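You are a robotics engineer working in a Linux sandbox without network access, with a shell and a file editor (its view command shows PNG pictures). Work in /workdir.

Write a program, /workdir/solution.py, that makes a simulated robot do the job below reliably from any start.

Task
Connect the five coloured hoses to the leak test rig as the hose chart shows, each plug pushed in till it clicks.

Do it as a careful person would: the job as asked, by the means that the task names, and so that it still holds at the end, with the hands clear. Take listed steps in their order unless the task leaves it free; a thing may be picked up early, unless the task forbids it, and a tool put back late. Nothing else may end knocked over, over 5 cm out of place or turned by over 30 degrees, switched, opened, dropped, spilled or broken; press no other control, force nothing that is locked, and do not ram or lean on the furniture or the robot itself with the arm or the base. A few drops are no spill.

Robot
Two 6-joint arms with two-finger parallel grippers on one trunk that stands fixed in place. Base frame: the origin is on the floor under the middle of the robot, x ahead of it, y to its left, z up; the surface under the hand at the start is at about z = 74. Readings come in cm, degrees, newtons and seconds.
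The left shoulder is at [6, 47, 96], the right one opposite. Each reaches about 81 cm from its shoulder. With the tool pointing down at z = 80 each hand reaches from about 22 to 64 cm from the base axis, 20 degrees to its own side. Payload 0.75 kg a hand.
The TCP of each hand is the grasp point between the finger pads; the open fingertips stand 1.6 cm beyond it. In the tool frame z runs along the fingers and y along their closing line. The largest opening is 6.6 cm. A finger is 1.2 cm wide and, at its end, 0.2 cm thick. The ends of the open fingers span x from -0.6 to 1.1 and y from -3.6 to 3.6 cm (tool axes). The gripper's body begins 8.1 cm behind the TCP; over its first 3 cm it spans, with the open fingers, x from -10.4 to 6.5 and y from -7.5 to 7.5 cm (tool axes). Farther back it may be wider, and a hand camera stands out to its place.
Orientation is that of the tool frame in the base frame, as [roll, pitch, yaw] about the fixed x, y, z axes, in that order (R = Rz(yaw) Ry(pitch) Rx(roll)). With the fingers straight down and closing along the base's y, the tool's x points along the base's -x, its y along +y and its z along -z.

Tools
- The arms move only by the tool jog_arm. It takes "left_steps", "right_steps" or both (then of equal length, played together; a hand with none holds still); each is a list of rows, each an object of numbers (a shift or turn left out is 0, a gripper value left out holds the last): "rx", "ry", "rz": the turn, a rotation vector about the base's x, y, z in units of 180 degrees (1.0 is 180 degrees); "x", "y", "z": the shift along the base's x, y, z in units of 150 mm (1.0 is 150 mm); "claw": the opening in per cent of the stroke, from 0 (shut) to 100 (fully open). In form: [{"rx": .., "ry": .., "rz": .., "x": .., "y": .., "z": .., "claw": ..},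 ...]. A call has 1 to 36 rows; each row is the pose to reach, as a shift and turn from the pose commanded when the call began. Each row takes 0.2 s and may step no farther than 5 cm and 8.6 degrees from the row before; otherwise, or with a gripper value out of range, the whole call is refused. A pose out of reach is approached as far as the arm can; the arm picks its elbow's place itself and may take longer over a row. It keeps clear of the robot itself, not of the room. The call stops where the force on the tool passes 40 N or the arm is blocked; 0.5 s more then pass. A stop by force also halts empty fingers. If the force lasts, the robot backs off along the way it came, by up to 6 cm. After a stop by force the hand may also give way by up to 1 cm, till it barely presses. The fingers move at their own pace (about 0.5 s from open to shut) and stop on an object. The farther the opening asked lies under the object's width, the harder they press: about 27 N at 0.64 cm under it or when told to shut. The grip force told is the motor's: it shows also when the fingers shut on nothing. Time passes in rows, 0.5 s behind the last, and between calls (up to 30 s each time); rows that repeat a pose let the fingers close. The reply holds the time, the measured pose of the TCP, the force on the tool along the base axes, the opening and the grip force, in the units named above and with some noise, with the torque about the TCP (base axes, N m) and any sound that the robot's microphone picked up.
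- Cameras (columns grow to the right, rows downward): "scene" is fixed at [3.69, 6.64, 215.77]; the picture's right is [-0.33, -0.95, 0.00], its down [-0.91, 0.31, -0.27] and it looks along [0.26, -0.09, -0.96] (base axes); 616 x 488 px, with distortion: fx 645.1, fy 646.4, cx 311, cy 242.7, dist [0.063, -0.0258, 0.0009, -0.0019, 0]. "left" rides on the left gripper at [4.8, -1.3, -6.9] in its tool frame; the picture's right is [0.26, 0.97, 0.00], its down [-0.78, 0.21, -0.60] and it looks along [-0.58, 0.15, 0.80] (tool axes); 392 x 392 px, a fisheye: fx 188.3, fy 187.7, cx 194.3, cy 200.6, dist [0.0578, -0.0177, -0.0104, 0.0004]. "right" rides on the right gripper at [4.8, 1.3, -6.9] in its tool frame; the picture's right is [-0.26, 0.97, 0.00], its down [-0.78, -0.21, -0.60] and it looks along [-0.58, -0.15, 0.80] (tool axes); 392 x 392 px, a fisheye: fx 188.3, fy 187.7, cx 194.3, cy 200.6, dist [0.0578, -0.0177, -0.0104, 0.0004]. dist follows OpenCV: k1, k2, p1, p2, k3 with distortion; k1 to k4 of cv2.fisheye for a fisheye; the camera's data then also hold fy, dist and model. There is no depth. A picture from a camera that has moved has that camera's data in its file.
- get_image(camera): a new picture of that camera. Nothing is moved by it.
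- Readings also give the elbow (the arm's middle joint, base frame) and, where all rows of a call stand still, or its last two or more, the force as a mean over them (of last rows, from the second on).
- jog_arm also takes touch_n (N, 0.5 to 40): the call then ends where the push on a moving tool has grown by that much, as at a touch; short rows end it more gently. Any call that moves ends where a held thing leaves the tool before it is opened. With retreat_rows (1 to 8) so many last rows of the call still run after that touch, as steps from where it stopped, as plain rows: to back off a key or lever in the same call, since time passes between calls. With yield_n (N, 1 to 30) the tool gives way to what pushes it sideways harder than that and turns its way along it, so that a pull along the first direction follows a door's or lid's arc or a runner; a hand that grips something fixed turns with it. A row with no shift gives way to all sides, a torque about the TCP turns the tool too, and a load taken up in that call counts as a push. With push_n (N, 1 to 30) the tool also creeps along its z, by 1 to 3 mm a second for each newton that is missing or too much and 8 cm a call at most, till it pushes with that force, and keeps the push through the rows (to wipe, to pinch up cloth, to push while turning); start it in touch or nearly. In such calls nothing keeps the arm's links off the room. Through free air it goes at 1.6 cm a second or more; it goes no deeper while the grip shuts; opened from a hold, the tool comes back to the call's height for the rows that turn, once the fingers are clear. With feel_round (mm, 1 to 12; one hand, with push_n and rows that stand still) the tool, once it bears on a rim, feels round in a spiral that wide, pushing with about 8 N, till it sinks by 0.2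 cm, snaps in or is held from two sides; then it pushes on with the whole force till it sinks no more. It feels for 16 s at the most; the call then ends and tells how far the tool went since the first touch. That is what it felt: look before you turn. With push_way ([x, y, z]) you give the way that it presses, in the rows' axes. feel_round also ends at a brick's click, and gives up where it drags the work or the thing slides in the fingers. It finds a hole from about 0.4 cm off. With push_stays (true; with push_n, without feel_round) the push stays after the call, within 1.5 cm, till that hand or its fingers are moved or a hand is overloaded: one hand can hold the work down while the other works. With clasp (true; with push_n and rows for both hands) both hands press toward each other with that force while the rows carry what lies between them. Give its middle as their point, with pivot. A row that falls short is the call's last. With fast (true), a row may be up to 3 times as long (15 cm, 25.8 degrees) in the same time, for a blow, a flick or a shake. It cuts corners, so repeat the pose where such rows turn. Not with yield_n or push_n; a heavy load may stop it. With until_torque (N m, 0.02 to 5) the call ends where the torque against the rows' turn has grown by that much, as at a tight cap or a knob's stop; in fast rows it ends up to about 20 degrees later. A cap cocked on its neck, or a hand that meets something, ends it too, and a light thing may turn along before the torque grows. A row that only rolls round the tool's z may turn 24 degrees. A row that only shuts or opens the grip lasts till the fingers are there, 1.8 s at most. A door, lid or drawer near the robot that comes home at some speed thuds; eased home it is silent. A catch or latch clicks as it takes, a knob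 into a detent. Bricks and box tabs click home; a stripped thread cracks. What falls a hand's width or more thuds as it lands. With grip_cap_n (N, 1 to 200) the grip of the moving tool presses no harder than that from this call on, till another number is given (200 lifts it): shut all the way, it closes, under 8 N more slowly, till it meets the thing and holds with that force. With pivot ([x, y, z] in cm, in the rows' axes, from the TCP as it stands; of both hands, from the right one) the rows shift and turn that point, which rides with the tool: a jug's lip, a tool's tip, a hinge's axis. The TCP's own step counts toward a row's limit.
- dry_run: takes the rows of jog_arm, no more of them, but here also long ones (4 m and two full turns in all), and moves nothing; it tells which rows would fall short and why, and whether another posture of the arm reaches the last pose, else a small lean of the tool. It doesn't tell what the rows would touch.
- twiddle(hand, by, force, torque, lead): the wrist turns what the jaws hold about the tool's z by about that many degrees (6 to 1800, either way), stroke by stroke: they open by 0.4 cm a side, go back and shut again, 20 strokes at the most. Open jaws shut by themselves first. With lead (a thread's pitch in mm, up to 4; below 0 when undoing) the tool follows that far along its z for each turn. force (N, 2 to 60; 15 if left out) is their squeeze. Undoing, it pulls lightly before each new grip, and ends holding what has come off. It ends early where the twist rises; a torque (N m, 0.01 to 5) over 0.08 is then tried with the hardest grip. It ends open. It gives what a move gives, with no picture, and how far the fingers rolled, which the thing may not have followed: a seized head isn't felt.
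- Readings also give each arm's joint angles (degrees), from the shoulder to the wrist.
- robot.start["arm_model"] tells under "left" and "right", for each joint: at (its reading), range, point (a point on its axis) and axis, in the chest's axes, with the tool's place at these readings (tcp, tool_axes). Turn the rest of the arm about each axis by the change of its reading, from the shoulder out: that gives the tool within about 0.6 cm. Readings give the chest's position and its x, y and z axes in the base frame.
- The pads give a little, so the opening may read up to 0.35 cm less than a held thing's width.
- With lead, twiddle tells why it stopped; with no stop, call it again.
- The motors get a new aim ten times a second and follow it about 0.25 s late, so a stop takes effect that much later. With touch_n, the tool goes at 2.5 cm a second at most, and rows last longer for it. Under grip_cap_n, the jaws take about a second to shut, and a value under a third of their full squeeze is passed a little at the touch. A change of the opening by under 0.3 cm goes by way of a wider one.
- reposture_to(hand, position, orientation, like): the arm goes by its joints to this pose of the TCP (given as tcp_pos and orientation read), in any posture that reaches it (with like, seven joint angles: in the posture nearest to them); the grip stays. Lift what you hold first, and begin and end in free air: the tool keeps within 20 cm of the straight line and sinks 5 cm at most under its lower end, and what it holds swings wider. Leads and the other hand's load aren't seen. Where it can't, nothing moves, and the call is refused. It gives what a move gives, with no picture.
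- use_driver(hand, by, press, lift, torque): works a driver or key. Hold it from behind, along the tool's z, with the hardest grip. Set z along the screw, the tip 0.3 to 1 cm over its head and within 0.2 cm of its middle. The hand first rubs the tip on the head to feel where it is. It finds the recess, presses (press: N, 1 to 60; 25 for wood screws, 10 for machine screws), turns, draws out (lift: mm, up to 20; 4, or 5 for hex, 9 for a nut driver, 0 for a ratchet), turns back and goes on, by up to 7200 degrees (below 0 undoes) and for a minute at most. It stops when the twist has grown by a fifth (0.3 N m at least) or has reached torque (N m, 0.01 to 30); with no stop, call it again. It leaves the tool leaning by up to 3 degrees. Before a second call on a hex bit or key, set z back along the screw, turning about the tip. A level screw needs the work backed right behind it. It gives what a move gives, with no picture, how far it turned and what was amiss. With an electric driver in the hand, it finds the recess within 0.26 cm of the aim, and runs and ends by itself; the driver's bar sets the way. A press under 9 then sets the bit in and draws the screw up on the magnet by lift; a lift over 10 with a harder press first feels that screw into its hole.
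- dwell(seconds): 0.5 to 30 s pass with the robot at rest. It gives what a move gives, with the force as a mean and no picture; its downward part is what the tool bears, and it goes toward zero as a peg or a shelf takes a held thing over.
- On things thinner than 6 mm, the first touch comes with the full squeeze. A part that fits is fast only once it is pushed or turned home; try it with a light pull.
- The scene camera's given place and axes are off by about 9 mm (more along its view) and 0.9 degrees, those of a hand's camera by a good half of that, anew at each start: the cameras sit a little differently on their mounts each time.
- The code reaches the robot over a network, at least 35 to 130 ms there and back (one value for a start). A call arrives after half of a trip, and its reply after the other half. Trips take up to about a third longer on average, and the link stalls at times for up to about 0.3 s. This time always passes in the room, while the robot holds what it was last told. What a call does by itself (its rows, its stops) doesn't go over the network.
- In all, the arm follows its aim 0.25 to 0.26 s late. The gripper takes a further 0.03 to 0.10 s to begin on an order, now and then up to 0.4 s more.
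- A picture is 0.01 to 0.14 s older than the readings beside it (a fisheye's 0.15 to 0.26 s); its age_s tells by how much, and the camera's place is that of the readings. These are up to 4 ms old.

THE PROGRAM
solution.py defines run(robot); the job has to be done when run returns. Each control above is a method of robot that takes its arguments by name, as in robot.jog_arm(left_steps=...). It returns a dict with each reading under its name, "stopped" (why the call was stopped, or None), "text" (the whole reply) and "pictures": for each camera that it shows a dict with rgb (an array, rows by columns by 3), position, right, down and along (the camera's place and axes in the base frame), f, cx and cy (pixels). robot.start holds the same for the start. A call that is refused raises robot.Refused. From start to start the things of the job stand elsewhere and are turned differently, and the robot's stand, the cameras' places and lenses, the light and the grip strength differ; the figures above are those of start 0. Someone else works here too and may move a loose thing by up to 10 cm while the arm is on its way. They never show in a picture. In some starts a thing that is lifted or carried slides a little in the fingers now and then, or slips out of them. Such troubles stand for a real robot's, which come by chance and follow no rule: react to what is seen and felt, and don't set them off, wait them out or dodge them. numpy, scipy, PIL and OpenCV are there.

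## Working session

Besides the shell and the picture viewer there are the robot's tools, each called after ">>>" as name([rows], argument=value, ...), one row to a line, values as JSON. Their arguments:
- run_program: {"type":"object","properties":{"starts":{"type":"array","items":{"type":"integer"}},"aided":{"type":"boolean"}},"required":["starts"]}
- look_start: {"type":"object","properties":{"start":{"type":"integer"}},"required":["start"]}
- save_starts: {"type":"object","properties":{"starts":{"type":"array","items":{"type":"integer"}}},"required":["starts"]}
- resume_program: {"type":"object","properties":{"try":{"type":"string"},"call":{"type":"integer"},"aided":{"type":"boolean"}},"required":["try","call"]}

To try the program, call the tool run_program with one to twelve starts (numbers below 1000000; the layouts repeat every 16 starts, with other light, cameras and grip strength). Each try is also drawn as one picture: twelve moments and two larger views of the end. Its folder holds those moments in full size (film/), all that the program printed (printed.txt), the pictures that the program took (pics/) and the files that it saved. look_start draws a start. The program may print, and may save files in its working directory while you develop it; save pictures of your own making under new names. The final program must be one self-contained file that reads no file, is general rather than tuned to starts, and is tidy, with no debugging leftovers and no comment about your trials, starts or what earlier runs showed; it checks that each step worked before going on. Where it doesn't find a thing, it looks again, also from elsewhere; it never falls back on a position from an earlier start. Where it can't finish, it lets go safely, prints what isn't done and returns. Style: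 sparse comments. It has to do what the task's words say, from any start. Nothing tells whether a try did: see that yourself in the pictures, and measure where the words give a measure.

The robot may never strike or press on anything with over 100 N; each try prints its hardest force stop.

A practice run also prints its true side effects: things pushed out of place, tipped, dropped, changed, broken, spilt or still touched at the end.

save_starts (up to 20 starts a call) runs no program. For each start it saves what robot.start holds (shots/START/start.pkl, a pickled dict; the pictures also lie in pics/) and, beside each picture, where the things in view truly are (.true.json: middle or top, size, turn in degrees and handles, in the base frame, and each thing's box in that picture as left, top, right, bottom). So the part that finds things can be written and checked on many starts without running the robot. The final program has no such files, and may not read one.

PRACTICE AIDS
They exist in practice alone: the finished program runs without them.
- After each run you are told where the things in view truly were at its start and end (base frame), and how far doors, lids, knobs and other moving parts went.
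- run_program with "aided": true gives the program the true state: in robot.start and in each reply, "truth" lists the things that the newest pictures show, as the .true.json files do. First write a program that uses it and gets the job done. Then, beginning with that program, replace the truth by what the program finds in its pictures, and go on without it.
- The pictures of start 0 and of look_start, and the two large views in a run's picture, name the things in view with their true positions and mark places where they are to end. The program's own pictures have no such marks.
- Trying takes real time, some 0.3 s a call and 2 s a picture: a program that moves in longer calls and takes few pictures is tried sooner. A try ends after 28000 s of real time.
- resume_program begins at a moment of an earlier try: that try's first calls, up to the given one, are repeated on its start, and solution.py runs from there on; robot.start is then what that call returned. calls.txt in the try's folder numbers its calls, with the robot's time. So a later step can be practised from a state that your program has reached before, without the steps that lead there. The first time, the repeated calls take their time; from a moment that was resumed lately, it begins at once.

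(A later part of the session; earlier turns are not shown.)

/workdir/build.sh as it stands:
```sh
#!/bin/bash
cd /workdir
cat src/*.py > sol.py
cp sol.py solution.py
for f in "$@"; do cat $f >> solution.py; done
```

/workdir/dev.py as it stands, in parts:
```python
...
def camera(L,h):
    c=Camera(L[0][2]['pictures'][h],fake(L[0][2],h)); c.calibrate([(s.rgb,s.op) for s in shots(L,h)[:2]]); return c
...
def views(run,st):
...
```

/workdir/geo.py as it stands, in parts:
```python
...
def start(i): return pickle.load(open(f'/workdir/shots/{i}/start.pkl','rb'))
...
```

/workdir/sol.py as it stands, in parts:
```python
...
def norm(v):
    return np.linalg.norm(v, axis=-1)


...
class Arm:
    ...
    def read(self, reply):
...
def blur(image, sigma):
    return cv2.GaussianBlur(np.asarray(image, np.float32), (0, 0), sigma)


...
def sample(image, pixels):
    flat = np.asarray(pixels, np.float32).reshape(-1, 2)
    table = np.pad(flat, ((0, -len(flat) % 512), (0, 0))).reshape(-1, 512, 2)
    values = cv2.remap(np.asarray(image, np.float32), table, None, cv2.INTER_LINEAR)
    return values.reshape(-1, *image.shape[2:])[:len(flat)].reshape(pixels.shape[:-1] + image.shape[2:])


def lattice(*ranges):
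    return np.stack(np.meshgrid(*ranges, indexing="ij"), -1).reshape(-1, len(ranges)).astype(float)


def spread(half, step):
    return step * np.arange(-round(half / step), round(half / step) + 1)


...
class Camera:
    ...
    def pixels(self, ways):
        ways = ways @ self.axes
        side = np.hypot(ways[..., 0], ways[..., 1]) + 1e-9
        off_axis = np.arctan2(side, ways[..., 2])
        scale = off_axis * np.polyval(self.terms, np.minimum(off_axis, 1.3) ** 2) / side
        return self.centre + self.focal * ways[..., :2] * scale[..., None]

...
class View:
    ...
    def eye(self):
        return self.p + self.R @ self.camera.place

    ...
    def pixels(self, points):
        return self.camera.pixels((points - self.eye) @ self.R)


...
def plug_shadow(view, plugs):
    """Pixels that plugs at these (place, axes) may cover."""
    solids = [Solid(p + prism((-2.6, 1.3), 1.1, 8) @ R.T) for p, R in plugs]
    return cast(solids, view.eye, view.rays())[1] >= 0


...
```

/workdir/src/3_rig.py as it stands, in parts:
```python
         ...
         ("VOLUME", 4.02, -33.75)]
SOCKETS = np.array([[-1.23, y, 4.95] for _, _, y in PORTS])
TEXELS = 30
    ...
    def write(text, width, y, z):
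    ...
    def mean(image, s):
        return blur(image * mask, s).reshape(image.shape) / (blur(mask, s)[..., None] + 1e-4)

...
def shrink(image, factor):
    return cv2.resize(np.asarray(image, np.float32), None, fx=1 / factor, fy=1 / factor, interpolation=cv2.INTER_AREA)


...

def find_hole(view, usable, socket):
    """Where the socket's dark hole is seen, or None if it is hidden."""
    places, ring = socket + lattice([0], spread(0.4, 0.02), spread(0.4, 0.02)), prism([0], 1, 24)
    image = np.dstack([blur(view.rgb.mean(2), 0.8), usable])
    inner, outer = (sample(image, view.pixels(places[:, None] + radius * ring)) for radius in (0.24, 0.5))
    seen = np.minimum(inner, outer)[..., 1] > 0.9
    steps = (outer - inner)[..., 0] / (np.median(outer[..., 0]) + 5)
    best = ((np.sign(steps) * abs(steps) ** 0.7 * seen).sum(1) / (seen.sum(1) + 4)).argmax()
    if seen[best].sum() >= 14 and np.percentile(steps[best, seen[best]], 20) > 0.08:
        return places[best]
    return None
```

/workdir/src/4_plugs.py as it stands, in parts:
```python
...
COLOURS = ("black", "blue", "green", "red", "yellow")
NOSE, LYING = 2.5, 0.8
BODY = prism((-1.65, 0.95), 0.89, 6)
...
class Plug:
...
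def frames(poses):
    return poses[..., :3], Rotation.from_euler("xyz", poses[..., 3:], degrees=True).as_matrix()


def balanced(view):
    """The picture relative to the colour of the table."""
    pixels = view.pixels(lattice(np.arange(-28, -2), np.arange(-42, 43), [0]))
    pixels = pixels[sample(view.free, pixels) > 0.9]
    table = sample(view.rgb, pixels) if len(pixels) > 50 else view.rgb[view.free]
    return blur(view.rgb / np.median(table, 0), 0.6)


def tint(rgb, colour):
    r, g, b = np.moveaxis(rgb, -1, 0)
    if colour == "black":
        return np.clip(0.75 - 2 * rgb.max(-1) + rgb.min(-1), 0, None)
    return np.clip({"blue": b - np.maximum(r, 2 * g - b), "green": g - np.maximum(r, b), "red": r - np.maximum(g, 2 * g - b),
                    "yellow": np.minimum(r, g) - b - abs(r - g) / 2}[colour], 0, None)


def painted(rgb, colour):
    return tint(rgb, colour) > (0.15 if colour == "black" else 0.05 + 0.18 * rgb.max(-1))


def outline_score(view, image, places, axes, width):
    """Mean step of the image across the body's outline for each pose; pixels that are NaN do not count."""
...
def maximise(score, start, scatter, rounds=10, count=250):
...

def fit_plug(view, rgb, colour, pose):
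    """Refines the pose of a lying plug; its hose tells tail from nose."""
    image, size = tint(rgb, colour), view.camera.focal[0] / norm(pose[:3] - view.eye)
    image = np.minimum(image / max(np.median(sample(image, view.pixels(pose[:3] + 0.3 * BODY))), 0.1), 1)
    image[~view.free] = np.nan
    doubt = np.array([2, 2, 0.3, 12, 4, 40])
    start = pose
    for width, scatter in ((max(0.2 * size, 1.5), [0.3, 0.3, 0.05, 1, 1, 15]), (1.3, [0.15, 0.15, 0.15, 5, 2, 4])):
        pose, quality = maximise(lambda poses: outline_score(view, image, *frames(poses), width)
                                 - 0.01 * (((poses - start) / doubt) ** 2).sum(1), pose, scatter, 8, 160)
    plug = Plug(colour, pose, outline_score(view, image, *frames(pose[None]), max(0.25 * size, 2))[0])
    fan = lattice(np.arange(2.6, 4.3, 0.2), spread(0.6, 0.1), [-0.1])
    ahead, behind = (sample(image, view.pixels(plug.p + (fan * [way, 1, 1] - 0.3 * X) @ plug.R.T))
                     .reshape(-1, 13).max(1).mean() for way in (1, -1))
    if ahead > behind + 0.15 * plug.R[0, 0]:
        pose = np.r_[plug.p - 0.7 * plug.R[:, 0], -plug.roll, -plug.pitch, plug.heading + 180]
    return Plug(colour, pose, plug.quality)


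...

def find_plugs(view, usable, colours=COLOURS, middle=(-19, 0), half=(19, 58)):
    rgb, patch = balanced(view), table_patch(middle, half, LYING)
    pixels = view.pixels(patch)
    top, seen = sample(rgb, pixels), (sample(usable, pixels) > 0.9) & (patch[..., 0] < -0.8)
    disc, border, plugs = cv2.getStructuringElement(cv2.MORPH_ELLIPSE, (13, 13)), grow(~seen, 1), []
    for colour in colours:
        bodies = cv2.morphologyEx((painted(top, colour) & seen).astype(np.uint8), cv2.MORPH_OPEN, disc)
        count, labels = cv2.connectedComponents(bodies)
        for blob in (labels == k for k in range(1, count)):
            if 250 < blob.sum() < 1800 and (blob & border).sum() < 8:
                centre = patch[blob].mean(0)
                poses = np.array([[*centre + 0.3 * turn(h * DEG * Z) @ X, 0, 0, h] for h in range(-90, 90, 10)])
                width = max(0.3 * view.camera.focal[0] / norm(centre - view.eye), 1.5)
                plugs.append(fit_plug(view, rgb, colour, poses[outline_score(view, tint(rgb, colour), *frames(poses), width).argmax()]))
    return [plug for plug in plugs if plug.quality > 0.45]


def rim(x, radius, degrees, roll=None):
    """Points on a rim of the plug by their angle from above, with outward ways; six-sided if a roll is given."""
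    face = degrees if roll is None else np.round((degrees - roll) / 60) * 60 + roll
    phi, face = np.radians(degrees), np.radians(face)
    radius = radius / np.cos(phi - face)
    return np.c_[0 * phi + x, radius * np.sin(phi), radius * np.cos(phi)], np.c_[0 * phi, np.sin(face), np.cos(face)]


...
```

View /workdir/v/b.png

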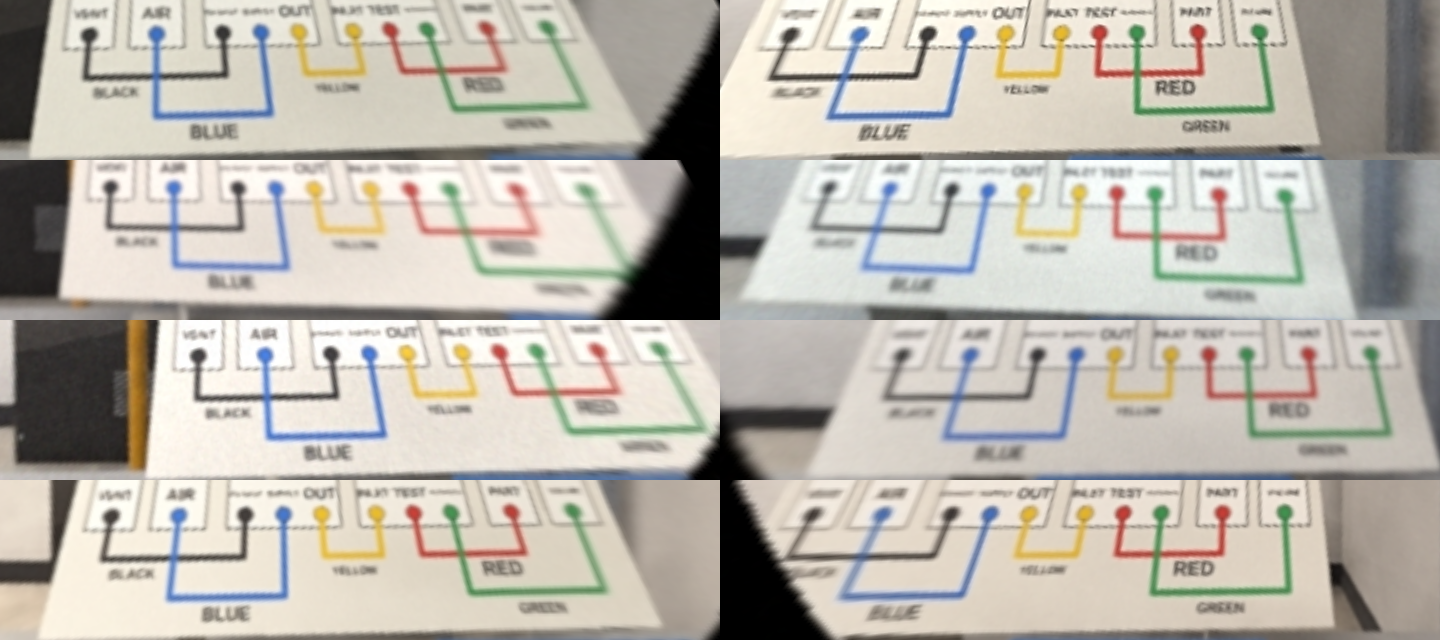

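View /workdir/v/a.png

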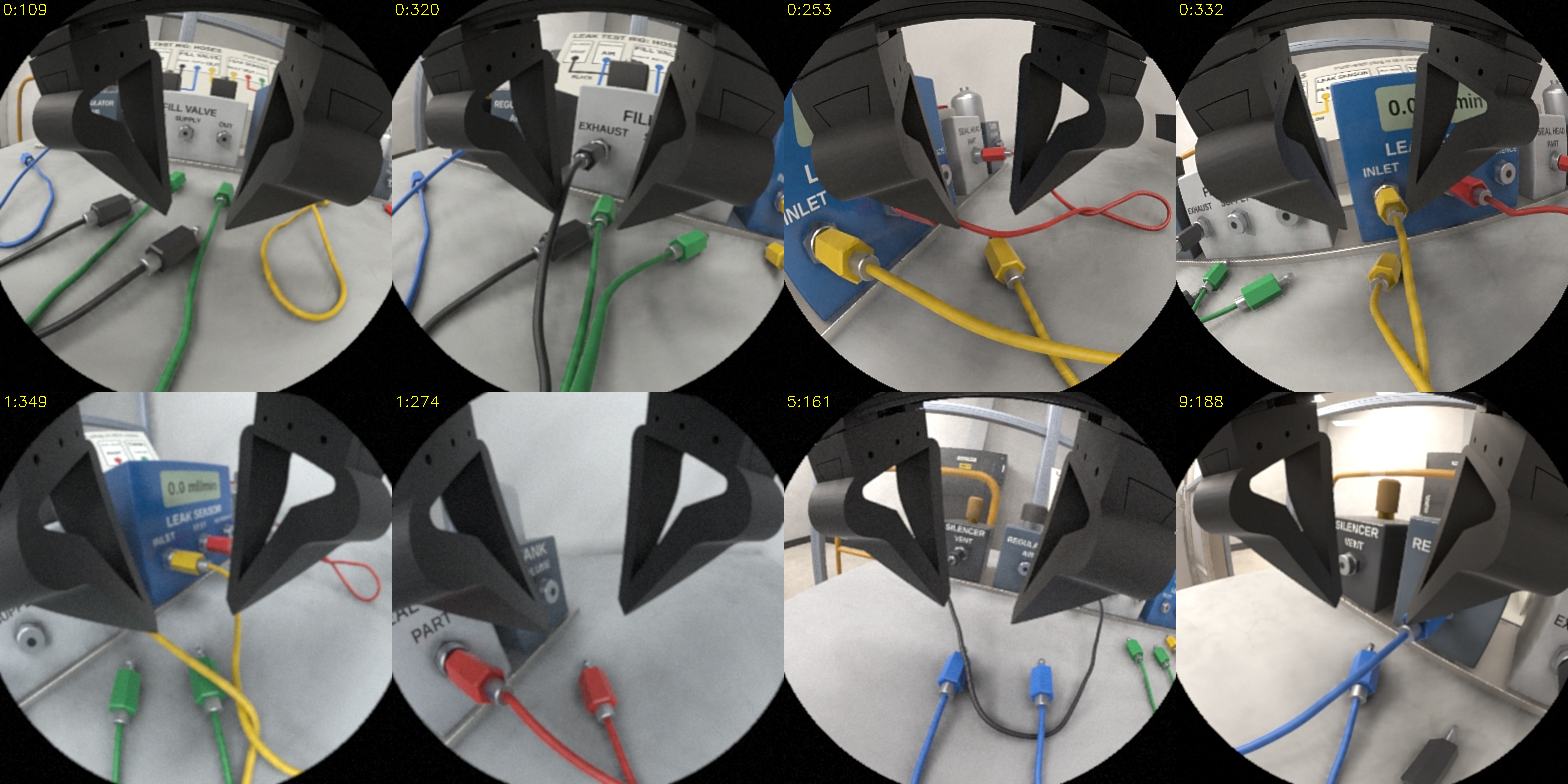

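```bash
cd /workdir
python - <<'E'
s=open('src/3_rig.py').read()
s=s[:s.index('def find_hole')].replace('y, 4.95]','y, 4.93]')
open('src/3_rig.py','w').write(s)
s=open('src/4_plugs.py').read()
a=s.index('def balanced'); b=s.index('def tint')
s=s[:a]+'''def balanced(view):
    """The picture relative to the colour and the local brightness of the table."""
    rays = view.rays()
    x, y, _ = np.moveaxis(view.eye + rays * view.eye[2] / np.maximum(-rays[..., 2:], 1e-3), -1, 0)
    table = view.free & (x < -1.5) & (x > -29) & (abs(y) < 48)
    rgb = blur(view.rgb / (np.median(view.rgb[table if table.sum() > 500 else view.free], 0) + 1), 0.6)
    bare = table & (rgb.min(2) > 0.6) & (np.ptp(rgb, axis=2) < 0.12)
    sums = cv2.resize(blur(shrink(np.dstack([rgb.mean(2) * bare, bare]), 4), 5), bare.shape[::-1]) + 0.02
    return rgb * sums[..., 1:] / sums[..., :1]


'''+s[b:]
a=s.index('def fit_plug'); b=s.index('def rim(')
s=s[:a]+'''def paint_image(view, rgb, usable, colour, place):
    """1 where the colour is as strong as at the place, 0 on the table, NaN where something else is in the way."""
    image, own = tint(rgb, colour), painted(rgb, colour)
    level = np.percentile(sample(image, view.pixels(place + lattice(*[spread(0.5, 0.25)] * 2, [0]))), 65)
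    others = np.any([painted(rgb, other) for other in COLOURS if other != colour], 0) & ~own
    return np.where(usable & ~others, np.minimum(image / max(level, 0.1), 1), np.nan).astype(np.float32)


def fit_plug(view, image, colour, start, doubt):
    pose, size = start, view.camera.focal[0] / norm(start[:3] - view.eye)
    for width, scatter in ((max(0.25 * size, 1.5), [0.35, 0.35, 0.05, 1, 1, 8]), (1.4, [0.15, 0.15, 0.15, 8, 2, 4])):
        pose, _ = maximise(lambda poses: outline_score(view, image, *frames(poses), width)
                           - 0.01 * (((poses - start) / doubt) ** 2).sum(1), pose, scatter, 8, 160)
    return Plug(colour, pose, outline_score(view, image, *frames(pose[None]), max(0.3 * size, 2))[0])


def orient(view, image, plug):
    """Turns the plug round if its hose shows at the other end."""
    fan = lattice(np.arange(2.3, 3.9, 0.2), spread(0.4, 0.1), [0])
    ahead, behind = (np.nan_to_num(sample(image, view.pixels(plug.p + (fan * [way, 1, 1] + MIDDLE) @ plug.R.T)), nan=0.3)
                     .reshape(-1, 9).max(1).mean() for way in (1, -1))
    if ahead < behind + 0.25 * plug.R[0, 0]:
        return plug
    return Plug(plug.colour, np.r_[plug.p + 2 * plug.R @ MIDDLE, -plug.roll, -plug.pitch, plug.heading + 180], plug.quality)


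class Plan:
    """The table as seen from above, in cells of a millimetre."""

    def __init__(self, view, usable, middle=(-19, 0), half=(19, 60)):
        xs, ys = (centre + spread(extent, 0.1) for centre, extent in zip(middle, half))
        self.points = lattice(xs, ys, [LYING]).reshape(len(xs), len(ys), 3)


def find_plugs(view, usable, colours=COLOURS, middle=(-19, 0), half=(19, 60)):
    """Plugs that lie on the table, the clearest first."""
    xs, ys = (centre + spread(extent, 0.125) for centre, extent in zip(middle, half))
    rgb, patch = balanced(view), lattice(xs, ys, [LYING]).reshape(len(xs), len(ys), 3)
    top = sample(np.dstack([rgb, usable]), view.pixels(patch))
    seen = (top[..., 3] > 0.9) & (patch[..., 0] < -0.8)
    masks = {colour: painted(top[..., :3], colour) & seen for colour in COLOURS}
    bare, plugs = seen & ~np.any(list(masks.values()), 0), []
    trials = lattice(spread(0.6, 0.3), spread(0.6, 0.3), [0], [0], [0], np.arange(-90, 90, 12))
    trials[:, :3] -= frames(trials)[1] @ MIDDLE
    for colour in colours:
        own = blur(masks[colour], 4)
        density = own / (own + blur(bare, 4) + 0.1) * (blur(bare, 14) > 0.15)
        peaks = (density > 0.62) & (density == cv2.dilate(density, np.ones((15, 15))))
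        places = []
        for place in patch[peaks][np.argsort(-density[peaks])]:
            if len(places) < 8 and all(norm(place - other) > 1 for other in places):
                places.append(place)
                image, poses = paint_image(view, rgb, usable, colour, place), trials + np.r_[place, 0, 0, 0]
                scores = outline_score(view, image, *frames(poses), max(0.35 * view.camera.focal[0] / norm(place - view.eye), 2))
                if scores.max() > 0.4:
                    plug = fit_plug(view, image, colour, poses[scores.argmax()], [2, 2, 0.25, 15, 4, 40])
                    plugs.append(orient(view, image, plug))
    return distinct(plug for plug in sorted(plugs, key=lambda plug: -plug.quality) if plug.quality > 0.45)


def distinct(plugs):
    kept = []
    for plug in plugs:
        if all(other.colour != plug.colour or norm(other.p - plug.p) > 1.6 for other in kept):
            kept.append(plug)
    return kept


'''+s[b:]
a=s.index('class Plan:'); b=s.index('def find_plugs'); s=s[:a]+s[b:]
s=s.replace('NOSE, LYING = 2.5, 0.8','NOSE, LYING, MIDDLE = 2.5, 0.8, -0.35 * X')
s+='''# ---------------------------------------------------------------- chart

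DOTS = np.array([23.2, 16.5, 9.8, 5.9, 2.1, -3.4, -7.2, -11, -17.1, -23.2])


def chart_colours(view):
    """The colours of the chart's row of dots, which stand for the sockets from left to right; None if unclear."""
    zs, ys = np.arange(10, 28, 0.2), np.arange(-48, 48, 0.2)
    plane = lattice([22], zs, ys)[:, [0, 2, 1]].reshape(len(zs), len(ys), 3)
    sheet = sample(view.rgb * view.free[..., None], view.pixels(plane))
    sheet = (sheet + 5) / (cv2.morphologyEx(blur(sheet, 1), cv2.MORPH_CLOSE, np.ones((21, 21))) + 5)
    disc = cv2.getStructuringElement(cv2.MORPH_ELLIPSE, (5, 5))
    blots = blur(cv2.morphologyEx(1 - sheet.min(2), cv2.MORPH_OPEN, disc), 2.5)
    blots -= np.maximum(np.roll(blots, 9, 1), np.roll(blots, -9, 1))

    def cells(rows):
        y, z, scale, slope, skew = rows.T[..., None]
        return np.stack([y + scale * DOTS + skew * (DOTS ** 2 - 200) - ys[0], z + slope * DOTS - zs[0]], -1) / 0.2

    def score(rows):
        return sample(blots, cells(rows)).mean(1)

    rows = lattice(spread(20, 0.5), 19 + spread(5, 0.5), 1 + spread(0.15, 0.03), spread(0.06, 0.03), spread(0.004, 0.002))
    row, _ = maximise(score, rows[score(rows).argmax()], [0.3, 0.3, 0.015, 0.015, 0.001])
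    dots = sample(blur(sheet, 1.5), cells(row[None]))[0]
    tints = np.array([tint(dots, colour) for colour in COLOURS])
    names = [COLOURS[k] for k in tints.argmax(0)]
    clear = tints.max(0).min() > 0.08 and sample(blots, cells(row[None])).min() > 0.1
    return names if clear and all(names.count(colour) == 2 for colour in COLOURS) else None


'''
open('src/4_plugs.py','w').write(s)
E
./build.sh
cat > det.py <<'E'
from dev import *
run=int(sys.argv[1]); TP=[];FP=[];FN=[];t0=time.time();N=0
for st in sys.argv[2:]:
    L,V=views(run,st)
    for n,v in V.items():
        if v.R[0,2]>.8: c=chart_colours(v); print(c and ''.join(x[2] for x in c),end=' '); continue
        if v.op<3.5: continue
        N+=1; us=v.free&~plug_shadow(v,v.args[0] if v.args else []); P=find_plugs(v,us); T=[t for t in v.truth if t[1][2]<2.5]
        for p in P:
            c=[t for t in T if t[0]==p.colour and norm(t[1]-p.p)<1.6]
            if c: TP.append(np.r_[p.p-c[0][1],(p.heading-c[0][2]+180)%360-180,p.quality,norm(p.p-v.eye),v.op,p.colour=='black',int(st),n])
            else: FP.append((st,n,p.colour[:4],round(p.quality,2).item(),int(v.op),*p.p[:2].astype(int).tolist()))
        for t in T:
            if sample(us,v.pixels(t[1]+BODY)).mean()>.9 and norm((t[1]-v.eye)[:2])<1.1*v.eye[2] and not any(p.colour==t[0] and norm(t[1]-p.p)<1.6 for p in P): FN.append((st,n,t[0]))
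TP=np.array(TP); print('\n',(time.time()-t0)/N)
for nm,m in(('near',TP[:,5]<17),('over',(TP[:,6]>6)&(TP[:,5]<40))):
    for b in(0,1): A=TP[m&(TP[:,7]==b)]; print(nm,b,len(A),np.median(A[:,:5],0),np.percentile(abs(A[:,:4]),95,axis=0),np.percentile(A[:,4],[0,5]),A[abs(A[:,3])>15][:,[8,9,3]].astype(int).tolist())
print('FP',len(FP),sorted([f for f in FP if f[4]==6],key=lambda f:-f[3])[:14]); print('FN',FN)
E
python det.py 9 0 1 5 9
```

```text
auaulldede auaulldede auaulldede auaulldede auaulldede auaulldede auaulldede auaulldede 
 0.6980790741793759
near 0 62 [-0.    0.02 -0.08 -0.31  0.57] [ 0.28  0.3   0.13 40.41] [0.45 0.45] [[0, 332, -177], [0, 332, 59], [5, 161, 39], [5, 212, 40], [5, 236, 82]]
near 1 21 [-0.01 -0.01 -0.06 -0.37  0.62] [ 0.24  0.37  0.23 28.09] [0.53 0.54] [[0, 106, 28], [0, 121, 28], [1, 59, 22], [1, 74, 22]]
over 0 383 [ 0.16 -0.04 -0.06 -0.74  0.67] [ 0.31  0.33  0.11 10.63] [0.46 0.52] [[0, 147, -179], [0, 150, 177], [0, 196, 176], [0, 199, -179], [0, 243, 176], [0, 246, -177], [0, 260, 176], [0, 263, 179], [0, 278, 177], [0, 281, -179], [0, 310, 176], [0, 310, -28], [0, 313, 179], [0, 325, -178], [0, 328, 176], [0, 328, -17], [0, 338, 176], [0, 341, 179], [1, 270, -22]]
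over 1 56 [ 0.03 -0.09 -0.07 -0.14  0.73] [ 0.15  0.51  0.13 13.86] [0.56 0.62] [[1, 55, 15]]
FP 211 [('9', 147, 'blac', 0.72, 6, -16, 59), ('9', 147, 'blac', 0.71, 6, -1, 51), ('5', 64, 'blac', 0.7, 6, -3, 51), ('5', 108, 'blac', 0.7, 6, -3, 51), ('9', 63, 'blac', 0.69, 6, -17, 59), ('9', 207, 'blac', 0.69, 6, -17, 59), ('9', 135, 'blac', 0.68, 6, -16, 58), ('9', 194, 'blac', 0.68, 6, -1, 51), ('9', 233, 'blac', 0.68, 6, -17, 58), ('9', 17, 'blac', 0.67, 6, -17, 57), ('9', 102, 'blac', 0.67, 6, -1, 51), ('9', 135, 'blac', 0.67, 6, -1, 51), ('9', 207, 'blac', 0.67, 6, -1, 51), ('9', 233, 'blac', 0.67, 6, -2, 51)]
FN [('0', 317, 'black'), ('5', 64, 'yellow'), ('5', 108, 'yellow'), ('5', 142, 'yellow'), ('5', 149, 'blue'), ('5', 154, 'yellow'), ('5', 166, 'yellow'), ('5', 181, 'yellow'), ('5', 188, 'blue'), ('5', 193, 'yellow'), ('5', 205, 'yellow'), ('5', 217, 'yellow'), ('5', 229, 'yellow'), ('5', 241, 'yellow'), ('9', 214, 'blue')]
```

```bash
cd /workdir && ls && cat build.sh && wc -l src/*.py
```

```text
C.pkl
H.pkl
S.pkl
Vs.pkl
ba.py
ba2.py
build.sh
cal0.pkl
cal1.pkl
cal2.pkl
calib.py
calls.py
det.py
dev.py
exp1.py
explore_base.py
fing.pkl
fing.py
fing2.py
fr.pkl
front.npy
geo.py
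kin.py
offs.pkl
picks.py
pics
rec.py
rig_new.py
rig_t.txt
runs
sheet.py
shots
sol.py
solution.py
src
start0
t1.py
t10.py
t11.py
t12.py
t13.py
t14.py
t15.py
t16.py
t17.py
t18.py
t2.py
t3.py
t4.py
t5.py
t6.py
t7.py
t8.py
t9.py
trace.py
tune.log
tune.py
v
#!/bin/bash
cd /workdir
cat src/*.py > sol.py
cp sol.py solution.py
for f in "$@"; do cat $f >> solution.py; done
   37 src/0_head.py
  130 src/1_arm.py
  132 src/2_view.py
  131 src/3_rig.py
  210 src/4_plugs.py
  121 src/5_hand.py
  151 src/6_job.py
  912 total
```

```bash
cd /workdir && cat src/0_head.py src/1_arm.py src/2_view.py
```

```text
"""Connects five hoses to the leak test rig as its chart shows. Units: cm, N; angles in radians unless named."""
import itertools

import cv2
import numpy as np
from scipy.spatial import ConvexHull
from scipy.spatial.transform import Rotation

X, Y, Z = np.eye(3)
DEG = np.pi / 180


class Failed(Exception):
    pass


def turn(vector):
    return Rotation.from_rotvec(vector).as_matrix()


def angle(matrix):
    return Rotation.from_matrix(matrix).as_rotvec()


def norm(v):
    return np.linalg.norm(v, axis=-1)


def unit(v):
    return v / (norm(v)[..., None] + 1e-12)


def tool_axes(tilt, heading=0.0, roll=0.0):
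    """Fingers down, leaned forward by tilt, rolled about the heading (degrees)."""
    return Rotation.from_euler("yxz", [-tilt, roll, heading], degrees=True).as_matrix() @ np.diag([-1.0, 1, -1])


# ---------------------------------------------------------------- arm

JOINTS = [0, 1, 3, 4, 5, 6]
STROKE = 6.6
STICTION = np.array([0.2, 0.8, 0.65, 0.3, 0.35, 0.4]) * DEG
STIFFNESS = np.array([150, 350, 350, 55, 100, 20]) / DEG


class Arm:
    """One arm in the frame of its own readings; aims are advanced by what the soft joints lag."""

    def __init__(self, robot, side):
        self.robot, self.side = robot, side
        model, chest = robot.start["arm_model"][side], np.array(robot.start["chest position"])
        self.zero = np.radians(model["at"])[JOINTS]
        self.limits = np.radians(model["range"])[JOINTS]
        self.points = np.array(model["point"])[JOINTS] + chest
        self.axes = np.array(model["axis"])[JOINTS]
        self.tool = np.array(model["tcp"]) + chest, turn(angle(np.array(model["tool_axes"]).T))
        self.sag = np.array([0, -1.0, -0.5, 0, 0, 0]) * DEG
        self.stiction = STICTION.copy()
        self.sense = np.zeros(6)
        self.read(robot.start)
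        self.aim = self.p, self.R

    def read(self, reply):
        self.reply = reply
        self.p = np.array(reply[self.side + "_tcp_pos"])
        self.R = Rotation.from_euler("xyz", reply[self.side + "_orientation"], degrees=True).as_matrix()
        self.force = np.array(reply[self.side + "_force"])
        self.opening = reply[self.side + "_opening"]
        told = np.radians(reply[self.side + "_joint angles"])[JOINTS]
        solved = self.inverse(self.p, self.R, told)
        self.q = told if solved is None else solved

    def forward(self, q):
        R, shift, axes, points = np.eye(3), np.zeros(3), [], []
        for axis, point, step in zip(self.axes, self.points, turn(self.axes * (q - self.zero)[:, None])):
            axes.append(R @ axis)
            points.append(R @ point + shift)
            shift = shift + R @ (point - step @ point)
            R = R @ step
        p, axes = R @ self.tool[0] + shift, np.array(axes)
        return p, R @ self.tool[1], np.r_[np.cross(axes, p - points).T, axes.T]

    def inverse(self, p, R, q):
        weight = np.array([1, 1, 1, 20, 20, 20])
        for _ in range(30):
            at, turned, jacobian = self.forward(q)
            error, jacobian = np.r_[p - at, angle(R @ turned.T)] * weight, jacobian * weight[:, None]
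            if norm(error) < 1e-3:
                return q
            step = np.linalg.solve(jacobian.T @ jacobian + 0.01 * np.eye(6), jacobian.T @ error)
            q = q + step * min(1, 0.5 / abs(step).max())
        return None

    def reposture(self, p, R):
        euler = Rotation.from_matrix(R).as_euler("xyz", degrees=True)
        self.read(self.robot.reposture_to(hand=self.side, position=list(map(float, p)), orientation=euler.tolist()))
        self.aim = (self.p, self.R) if self.reply["stopped"] else (np.array(p, float), R)
        self.sense[:] = 0

    def lag(self):
        aimed = self.inverse(*self.aim, self.q)
        return self.sag if aimed is None else aimed - self.q

    def advance(self, p, R, lag):
        q = self.inverse(p, R, self.q)
        if q is None:
            raise Failed("out of reach")
        if lag is None:
            share = np.clip((q - self.q) / (0.12 * DEG), -1, 1)
            resting = np.clip(self.lag() - self.sag, -self.stiction, self.stiction)
            lag = self.sag + share * self.stiction + (1 - abs(share)) * resting
        return self.forward(q + lag)[:2]

    def move(self, poses, pace=3.5, opening=None, lag=None, free=True):
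        """Goes through the poses; lag, if given, replaces the friction allowance. False if stopped."""
        start = self.q
        path = [self.aim] + list(poses[:-1]) + [self.advance(*poses[-1], lag)]
        legs = [(a, b[0] - a[0], angle(b[1] @ a[1].T)) for a, b in zip(path, path[1:])]
        marks = np.cumsum([0] + [max(norm(d) / pace, norm(w) / (7.5 * DEG), 1e-3) for _, d, w in legs])
        steps = np.r_[0.5, np.ones(int(marks[-1])), 0.5] if marks[-1] > 0.4 else np.ones(1)
        stops = []
        for at in np.interp(np.cumsum(steps) / steps.sum() * marks[-1], marks, np.arange(len(marks))):
            leg = min(int(at), len(legs) - 1)
            (p, R), d, w = legs[leg]
            stops.append((p + (at - leg) * d, turn((at - leg) * w) @ R))
        if not all(self.play(stops[i:i + 36], opening) for i in range(0, len(stops), 36)):
            return False
        if lag is None and free:
            self.learn(self.q - start, self.q - self.before_last(poses, start))
        return True

    def before_last(self, poses, start):
        q = self.inverse(*poses[-2], self.q) if len(poses) > 1 else None
        return start if q is None else q

    def learn(self, travel, last_leg):
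        sense = np.sign(last_leg) * (abs(last_leg) > 0.15 * DEG)
        miss = np.clip(self.lag() - self.sag - sense * self.stiction, -DEG, DEG) * abs(sense)
        if abs(travel).max() < 20 * DEG:
            change = 0.25 * miss * (sense * self.sense < 0)
            self.stiction = np.clip(self.stiction + change * sense, 0.4 * STICTION, 1.8 * STICTION)
            miss = miss - change
        self.sag = np.clip(self.sag + miss, -4 * DEG, 4 * DEG)
        self.sense = np.where(sense, sense, self.sense)

    def play(self, stops, opening=None):
        rows = []
        for p, R in stops:
            values = np.r_[(p - self.aim[0]) / 15, angle(R @ self.aim[1].T) / np.pi]
            rows.append(dict(zip(("x", "y", "z", "rx", "ry", "rz"), values.tolist())))
            if opening is not None:
                rows[-1]["claw"] = float(np.clip(100 * opening / STROKE, 0, 100))
        self.read(self.robot.jog_arm(**{self.side + "_steps": rows}))
        self.aim = stops[-1]
        if self.reply["stopped"] or norm(self.aim[0] - self.p) > 5:
            self.aim = self.p, self.R
            return False
        return True

    def grip(self, opening):
        self.play([self.aim], opening)

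    def strain(self, force, point):
        """Joint lag that exerts this force at this point."""
        return self.forward(self.q)[2].T @ np.r_[force, np.cross(point - self.p, force)] / STIFFNESS


# ---------------------------------------------------------------- pictures and shapes

def blur(image, sigma):
    return cv2.GaussianBlur(np.asarray(image, np.float32), (0, 0), sigma)


def grow(mask, pixels):
    disc = cv2.getStructuringElement(cv2.MORPH_ELLIPSE, (2 * pixels + 1,) * 2)
    return cv2.dilate(mask.astype(np.uint8), disc) > 0


def sample(image, pixels):
    flat = np.asarray(pixels, np.float32).reshape(-1, 2)
    table = np.pad(flat, ((0, -len(flat) % 512), (0, 0))).reshape(-1, 512, 2)
    values = cv2.remap(np.asarray(image, np.float32), table, None, cv2.INTER_LINEAR)
    return values.reshape(-1, *image.shape[2:])[:len(flat)].reshape(pixels.shape[:-1] + image.shape[2:])


def lattice(*ranges):
    return np.stack(np.meshgrid(*ranges, indexing="ij"), -1).reshape(-1, len(ranges)).astype(float)


def spread(half, step):
    return step * np.arange(-round(half / step), round(half / step) + 1)


def prism(x_range, radius, sides):
    """Corners of a prism along x, with one pair of them on the y axis."""
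    x, phi = lattice(x_range, np.arange(sides) * 2 * np.pi / sides).T
    return np.c_[x, radius * np.cos(phi), radius * np.sin(phi)]


class Solid:
    def __init__(self, corners, colour=(0, 0, 0)):
        self.planes = np.unique(ConvexHull(corners).equations.round(4), axis=0).astype(np.float32)
        self.middle = np.mean(corners, 0)
        self.radius = norm(corners - self.middle).max()
        self.colour = colour


def cast(solids, origin, rays):
    """For each ray: the distance to the first solid, that solid's index (or -1) and its normal."""
    flat = rays.reshape(-1, 3).astype(np.float32)
    depth, which, normal = np.full(len(flat), 1e4), np.full(len(flat), -1), np.zeros_like(flat)
    for k, solid in enumerate(solids):
        way = (solid.middle - origin).astype(np.float32)
        clear = way @ way - solid.radius ** 2
        near = np.flatnonzero(flat @ way > (np.sqrt(clear) if clear > 0 else -np.inf))
        slope = solid.planes[:, :3] @ flat[near].T + np.float32(1e-9)
        reach = -(solid.planes @ np.r_[origin, 1]).astype(np.float32)[:, None] / slope
        entries = np.where(slope < 0, reach, 0)
        entry = entries.max(0)
        hit = entry < np.minimum(np.where(slope > 0, reach, 1e4).min(0), depth[near])
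        near = near[hit]
        depth[near], which[near], normal[near] = entry[hit], k, solid.planes[entries[:, hit].argmax(0), :3]
    return depth.reshape(rays.shape[:-1]), which.reshape(rays.shape[:-1]), normal.reshape(rays.shape)


# Finger points as (tool x, distance outward from the pad, tool z).
FINGER_EDGES = np.array([[[0.61, 0.1, 1.6], [1.21, 1.49, -1.48]], [[-2.8, 0.69, -5.13], [-0.42, 0.03, 1.45]]])
FINGER_PARTS = [np.array(part) for part in (
    [[0.65, 0, 1.65], [0.65, 0.15, 1.65], [-0.42, 0, 1.55], [1.55, 2.2, -3], [-2, 2.2, -3], [-3, 0.72, -5.7],
     [2.05, 0.78, -5.7]],
    [[1.5, 2.1, -2.9], [1.5, 3.3, -3.3], [1.85, 4, -4.1], [2.1, 3.9, -5.3], [2.4, 2.9, -8], [2.4, 1.2, -8],
     [2.05, 0.9, -5.7], [-2, 2.1, -2.9], [-2.2, 3.3, -3.2], [-2.5, 4.1, -4.1], [-3, 4.2, -5.3], [-3.6, 3.5, -8],
     [-3.6, 1, -8], [-3, 0.8, -5.7]])]


def on_finger(points, side, opening):
    return (points + Y * opening / 2) * [1, side, 1]


class Camera:
    """A hand's fisheye; place and axes are in the tool frame."""

    def __init__(self, picture, arm):
        self.focal, self.centre = np.array([picture["f"], picture["fy"]]), np.array([picture["cx"], picture["cy"]])
        self.terms = np.r_[np.asarray(picture["dist"])[::-1], 1]
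        self.place = (picture["position"] - arm.p) @ arm.R
        self.axes = turn(angle(arm.R.T @ np.array([picture[k] for k in ("right", "down", "along")]).T))
        flat = (np.dstack(np.indices(picture["rgb"].shape[:2])[::-1]) - self.centre) / self.focal
        angles = np.linspace(0, 1.3, 500)
        off_axis = np.interp(norm(flat), angles * np.polyval(self.terms, angles ** 2), angles)
        self.rays = np.dstack([unit(flat) * np.sin(off_axis)[..., None], np.cos(off_axis)]) @ self.axes.T
        self.field = (off_axis < 63 * DEG) & (self.rays[..., 2] > 0.2)
        self.field[[0, -1]] = self.field[:, [0, -1]] = False

    def pixels(self, ways):
        ways = ways @ self.axes
        side = np.hypot(ways[..., 0], ways[..., 1]) + 1e-9
        off_axis = np.arctan2(side, ways[..., 2])
        scale = off_axis * np.polyval(self.terms, np.minimum(off_axis, 1.3) ** 2) / side
        return self.centre + self.focal * ways[..., :2] * scale[..., None]

    def calibrate(self, shots):
        """Finds the camera's true place from the outlines of the open fingers in (rgb, opening) shots."""
        along = np.linspace(0.05, 0.95, 12)[:, None]
        for step, width in ((0.2, 4), (0.07, 2), (0.025, 1.2)):
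            places, score = self.place + lattice(*[spread(n * step, step) for n in (7, 7, 10)]), 0
            for (rgb, opening), side, edge in itertools.product(shots, (-1, 1), FINGER_EDGES):
                shade = blur(np.sqrt(rgb.mean(2)), 0.8)
                a, b = on_finger(edge, side, opening)
                points = a + along * (b - a)
                tangent = unit(np.gradient(self.pixels(points - self.place), axis=0))
                out = tangent[:, ::-1] * [side * width, -side * width]
                pixels = self.pixels(points - places[:, None])
                score = score + np.clip(sample(shade, pixels + out) - sample(shade, pixels - out), -1, 5).mean(1)
            self.place = places[np.argmax(score)]

    def unhidden(self, opening):
        fingers = [Solid(on_finger(part, side, opening)) for part in FINGER_PARTS for side in (-1, 1)]
        return self.field & ~grow(cast(fingers, self.place, self.rays)[1] >= 0, 3)


class View:
    """A picture with the pose (p, R) of the tool that took it, in the rig's frame."""

    def __init__(self, camera, rgb, opening, p, R):
        self.camera, self.rgb, self.p, self.R = camera, rgb.astype(np.float32), p, R
        self.free = camera.unhidden(opening)

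    @property
    def eye(self):
        return self.p + self.R @ self.camera.place

    def rays(self):
        return self.camera.rays @ self.R.T

    def pixels(self, points):
        return self.camera.pixels((points - self.eye) @ self.R)
```

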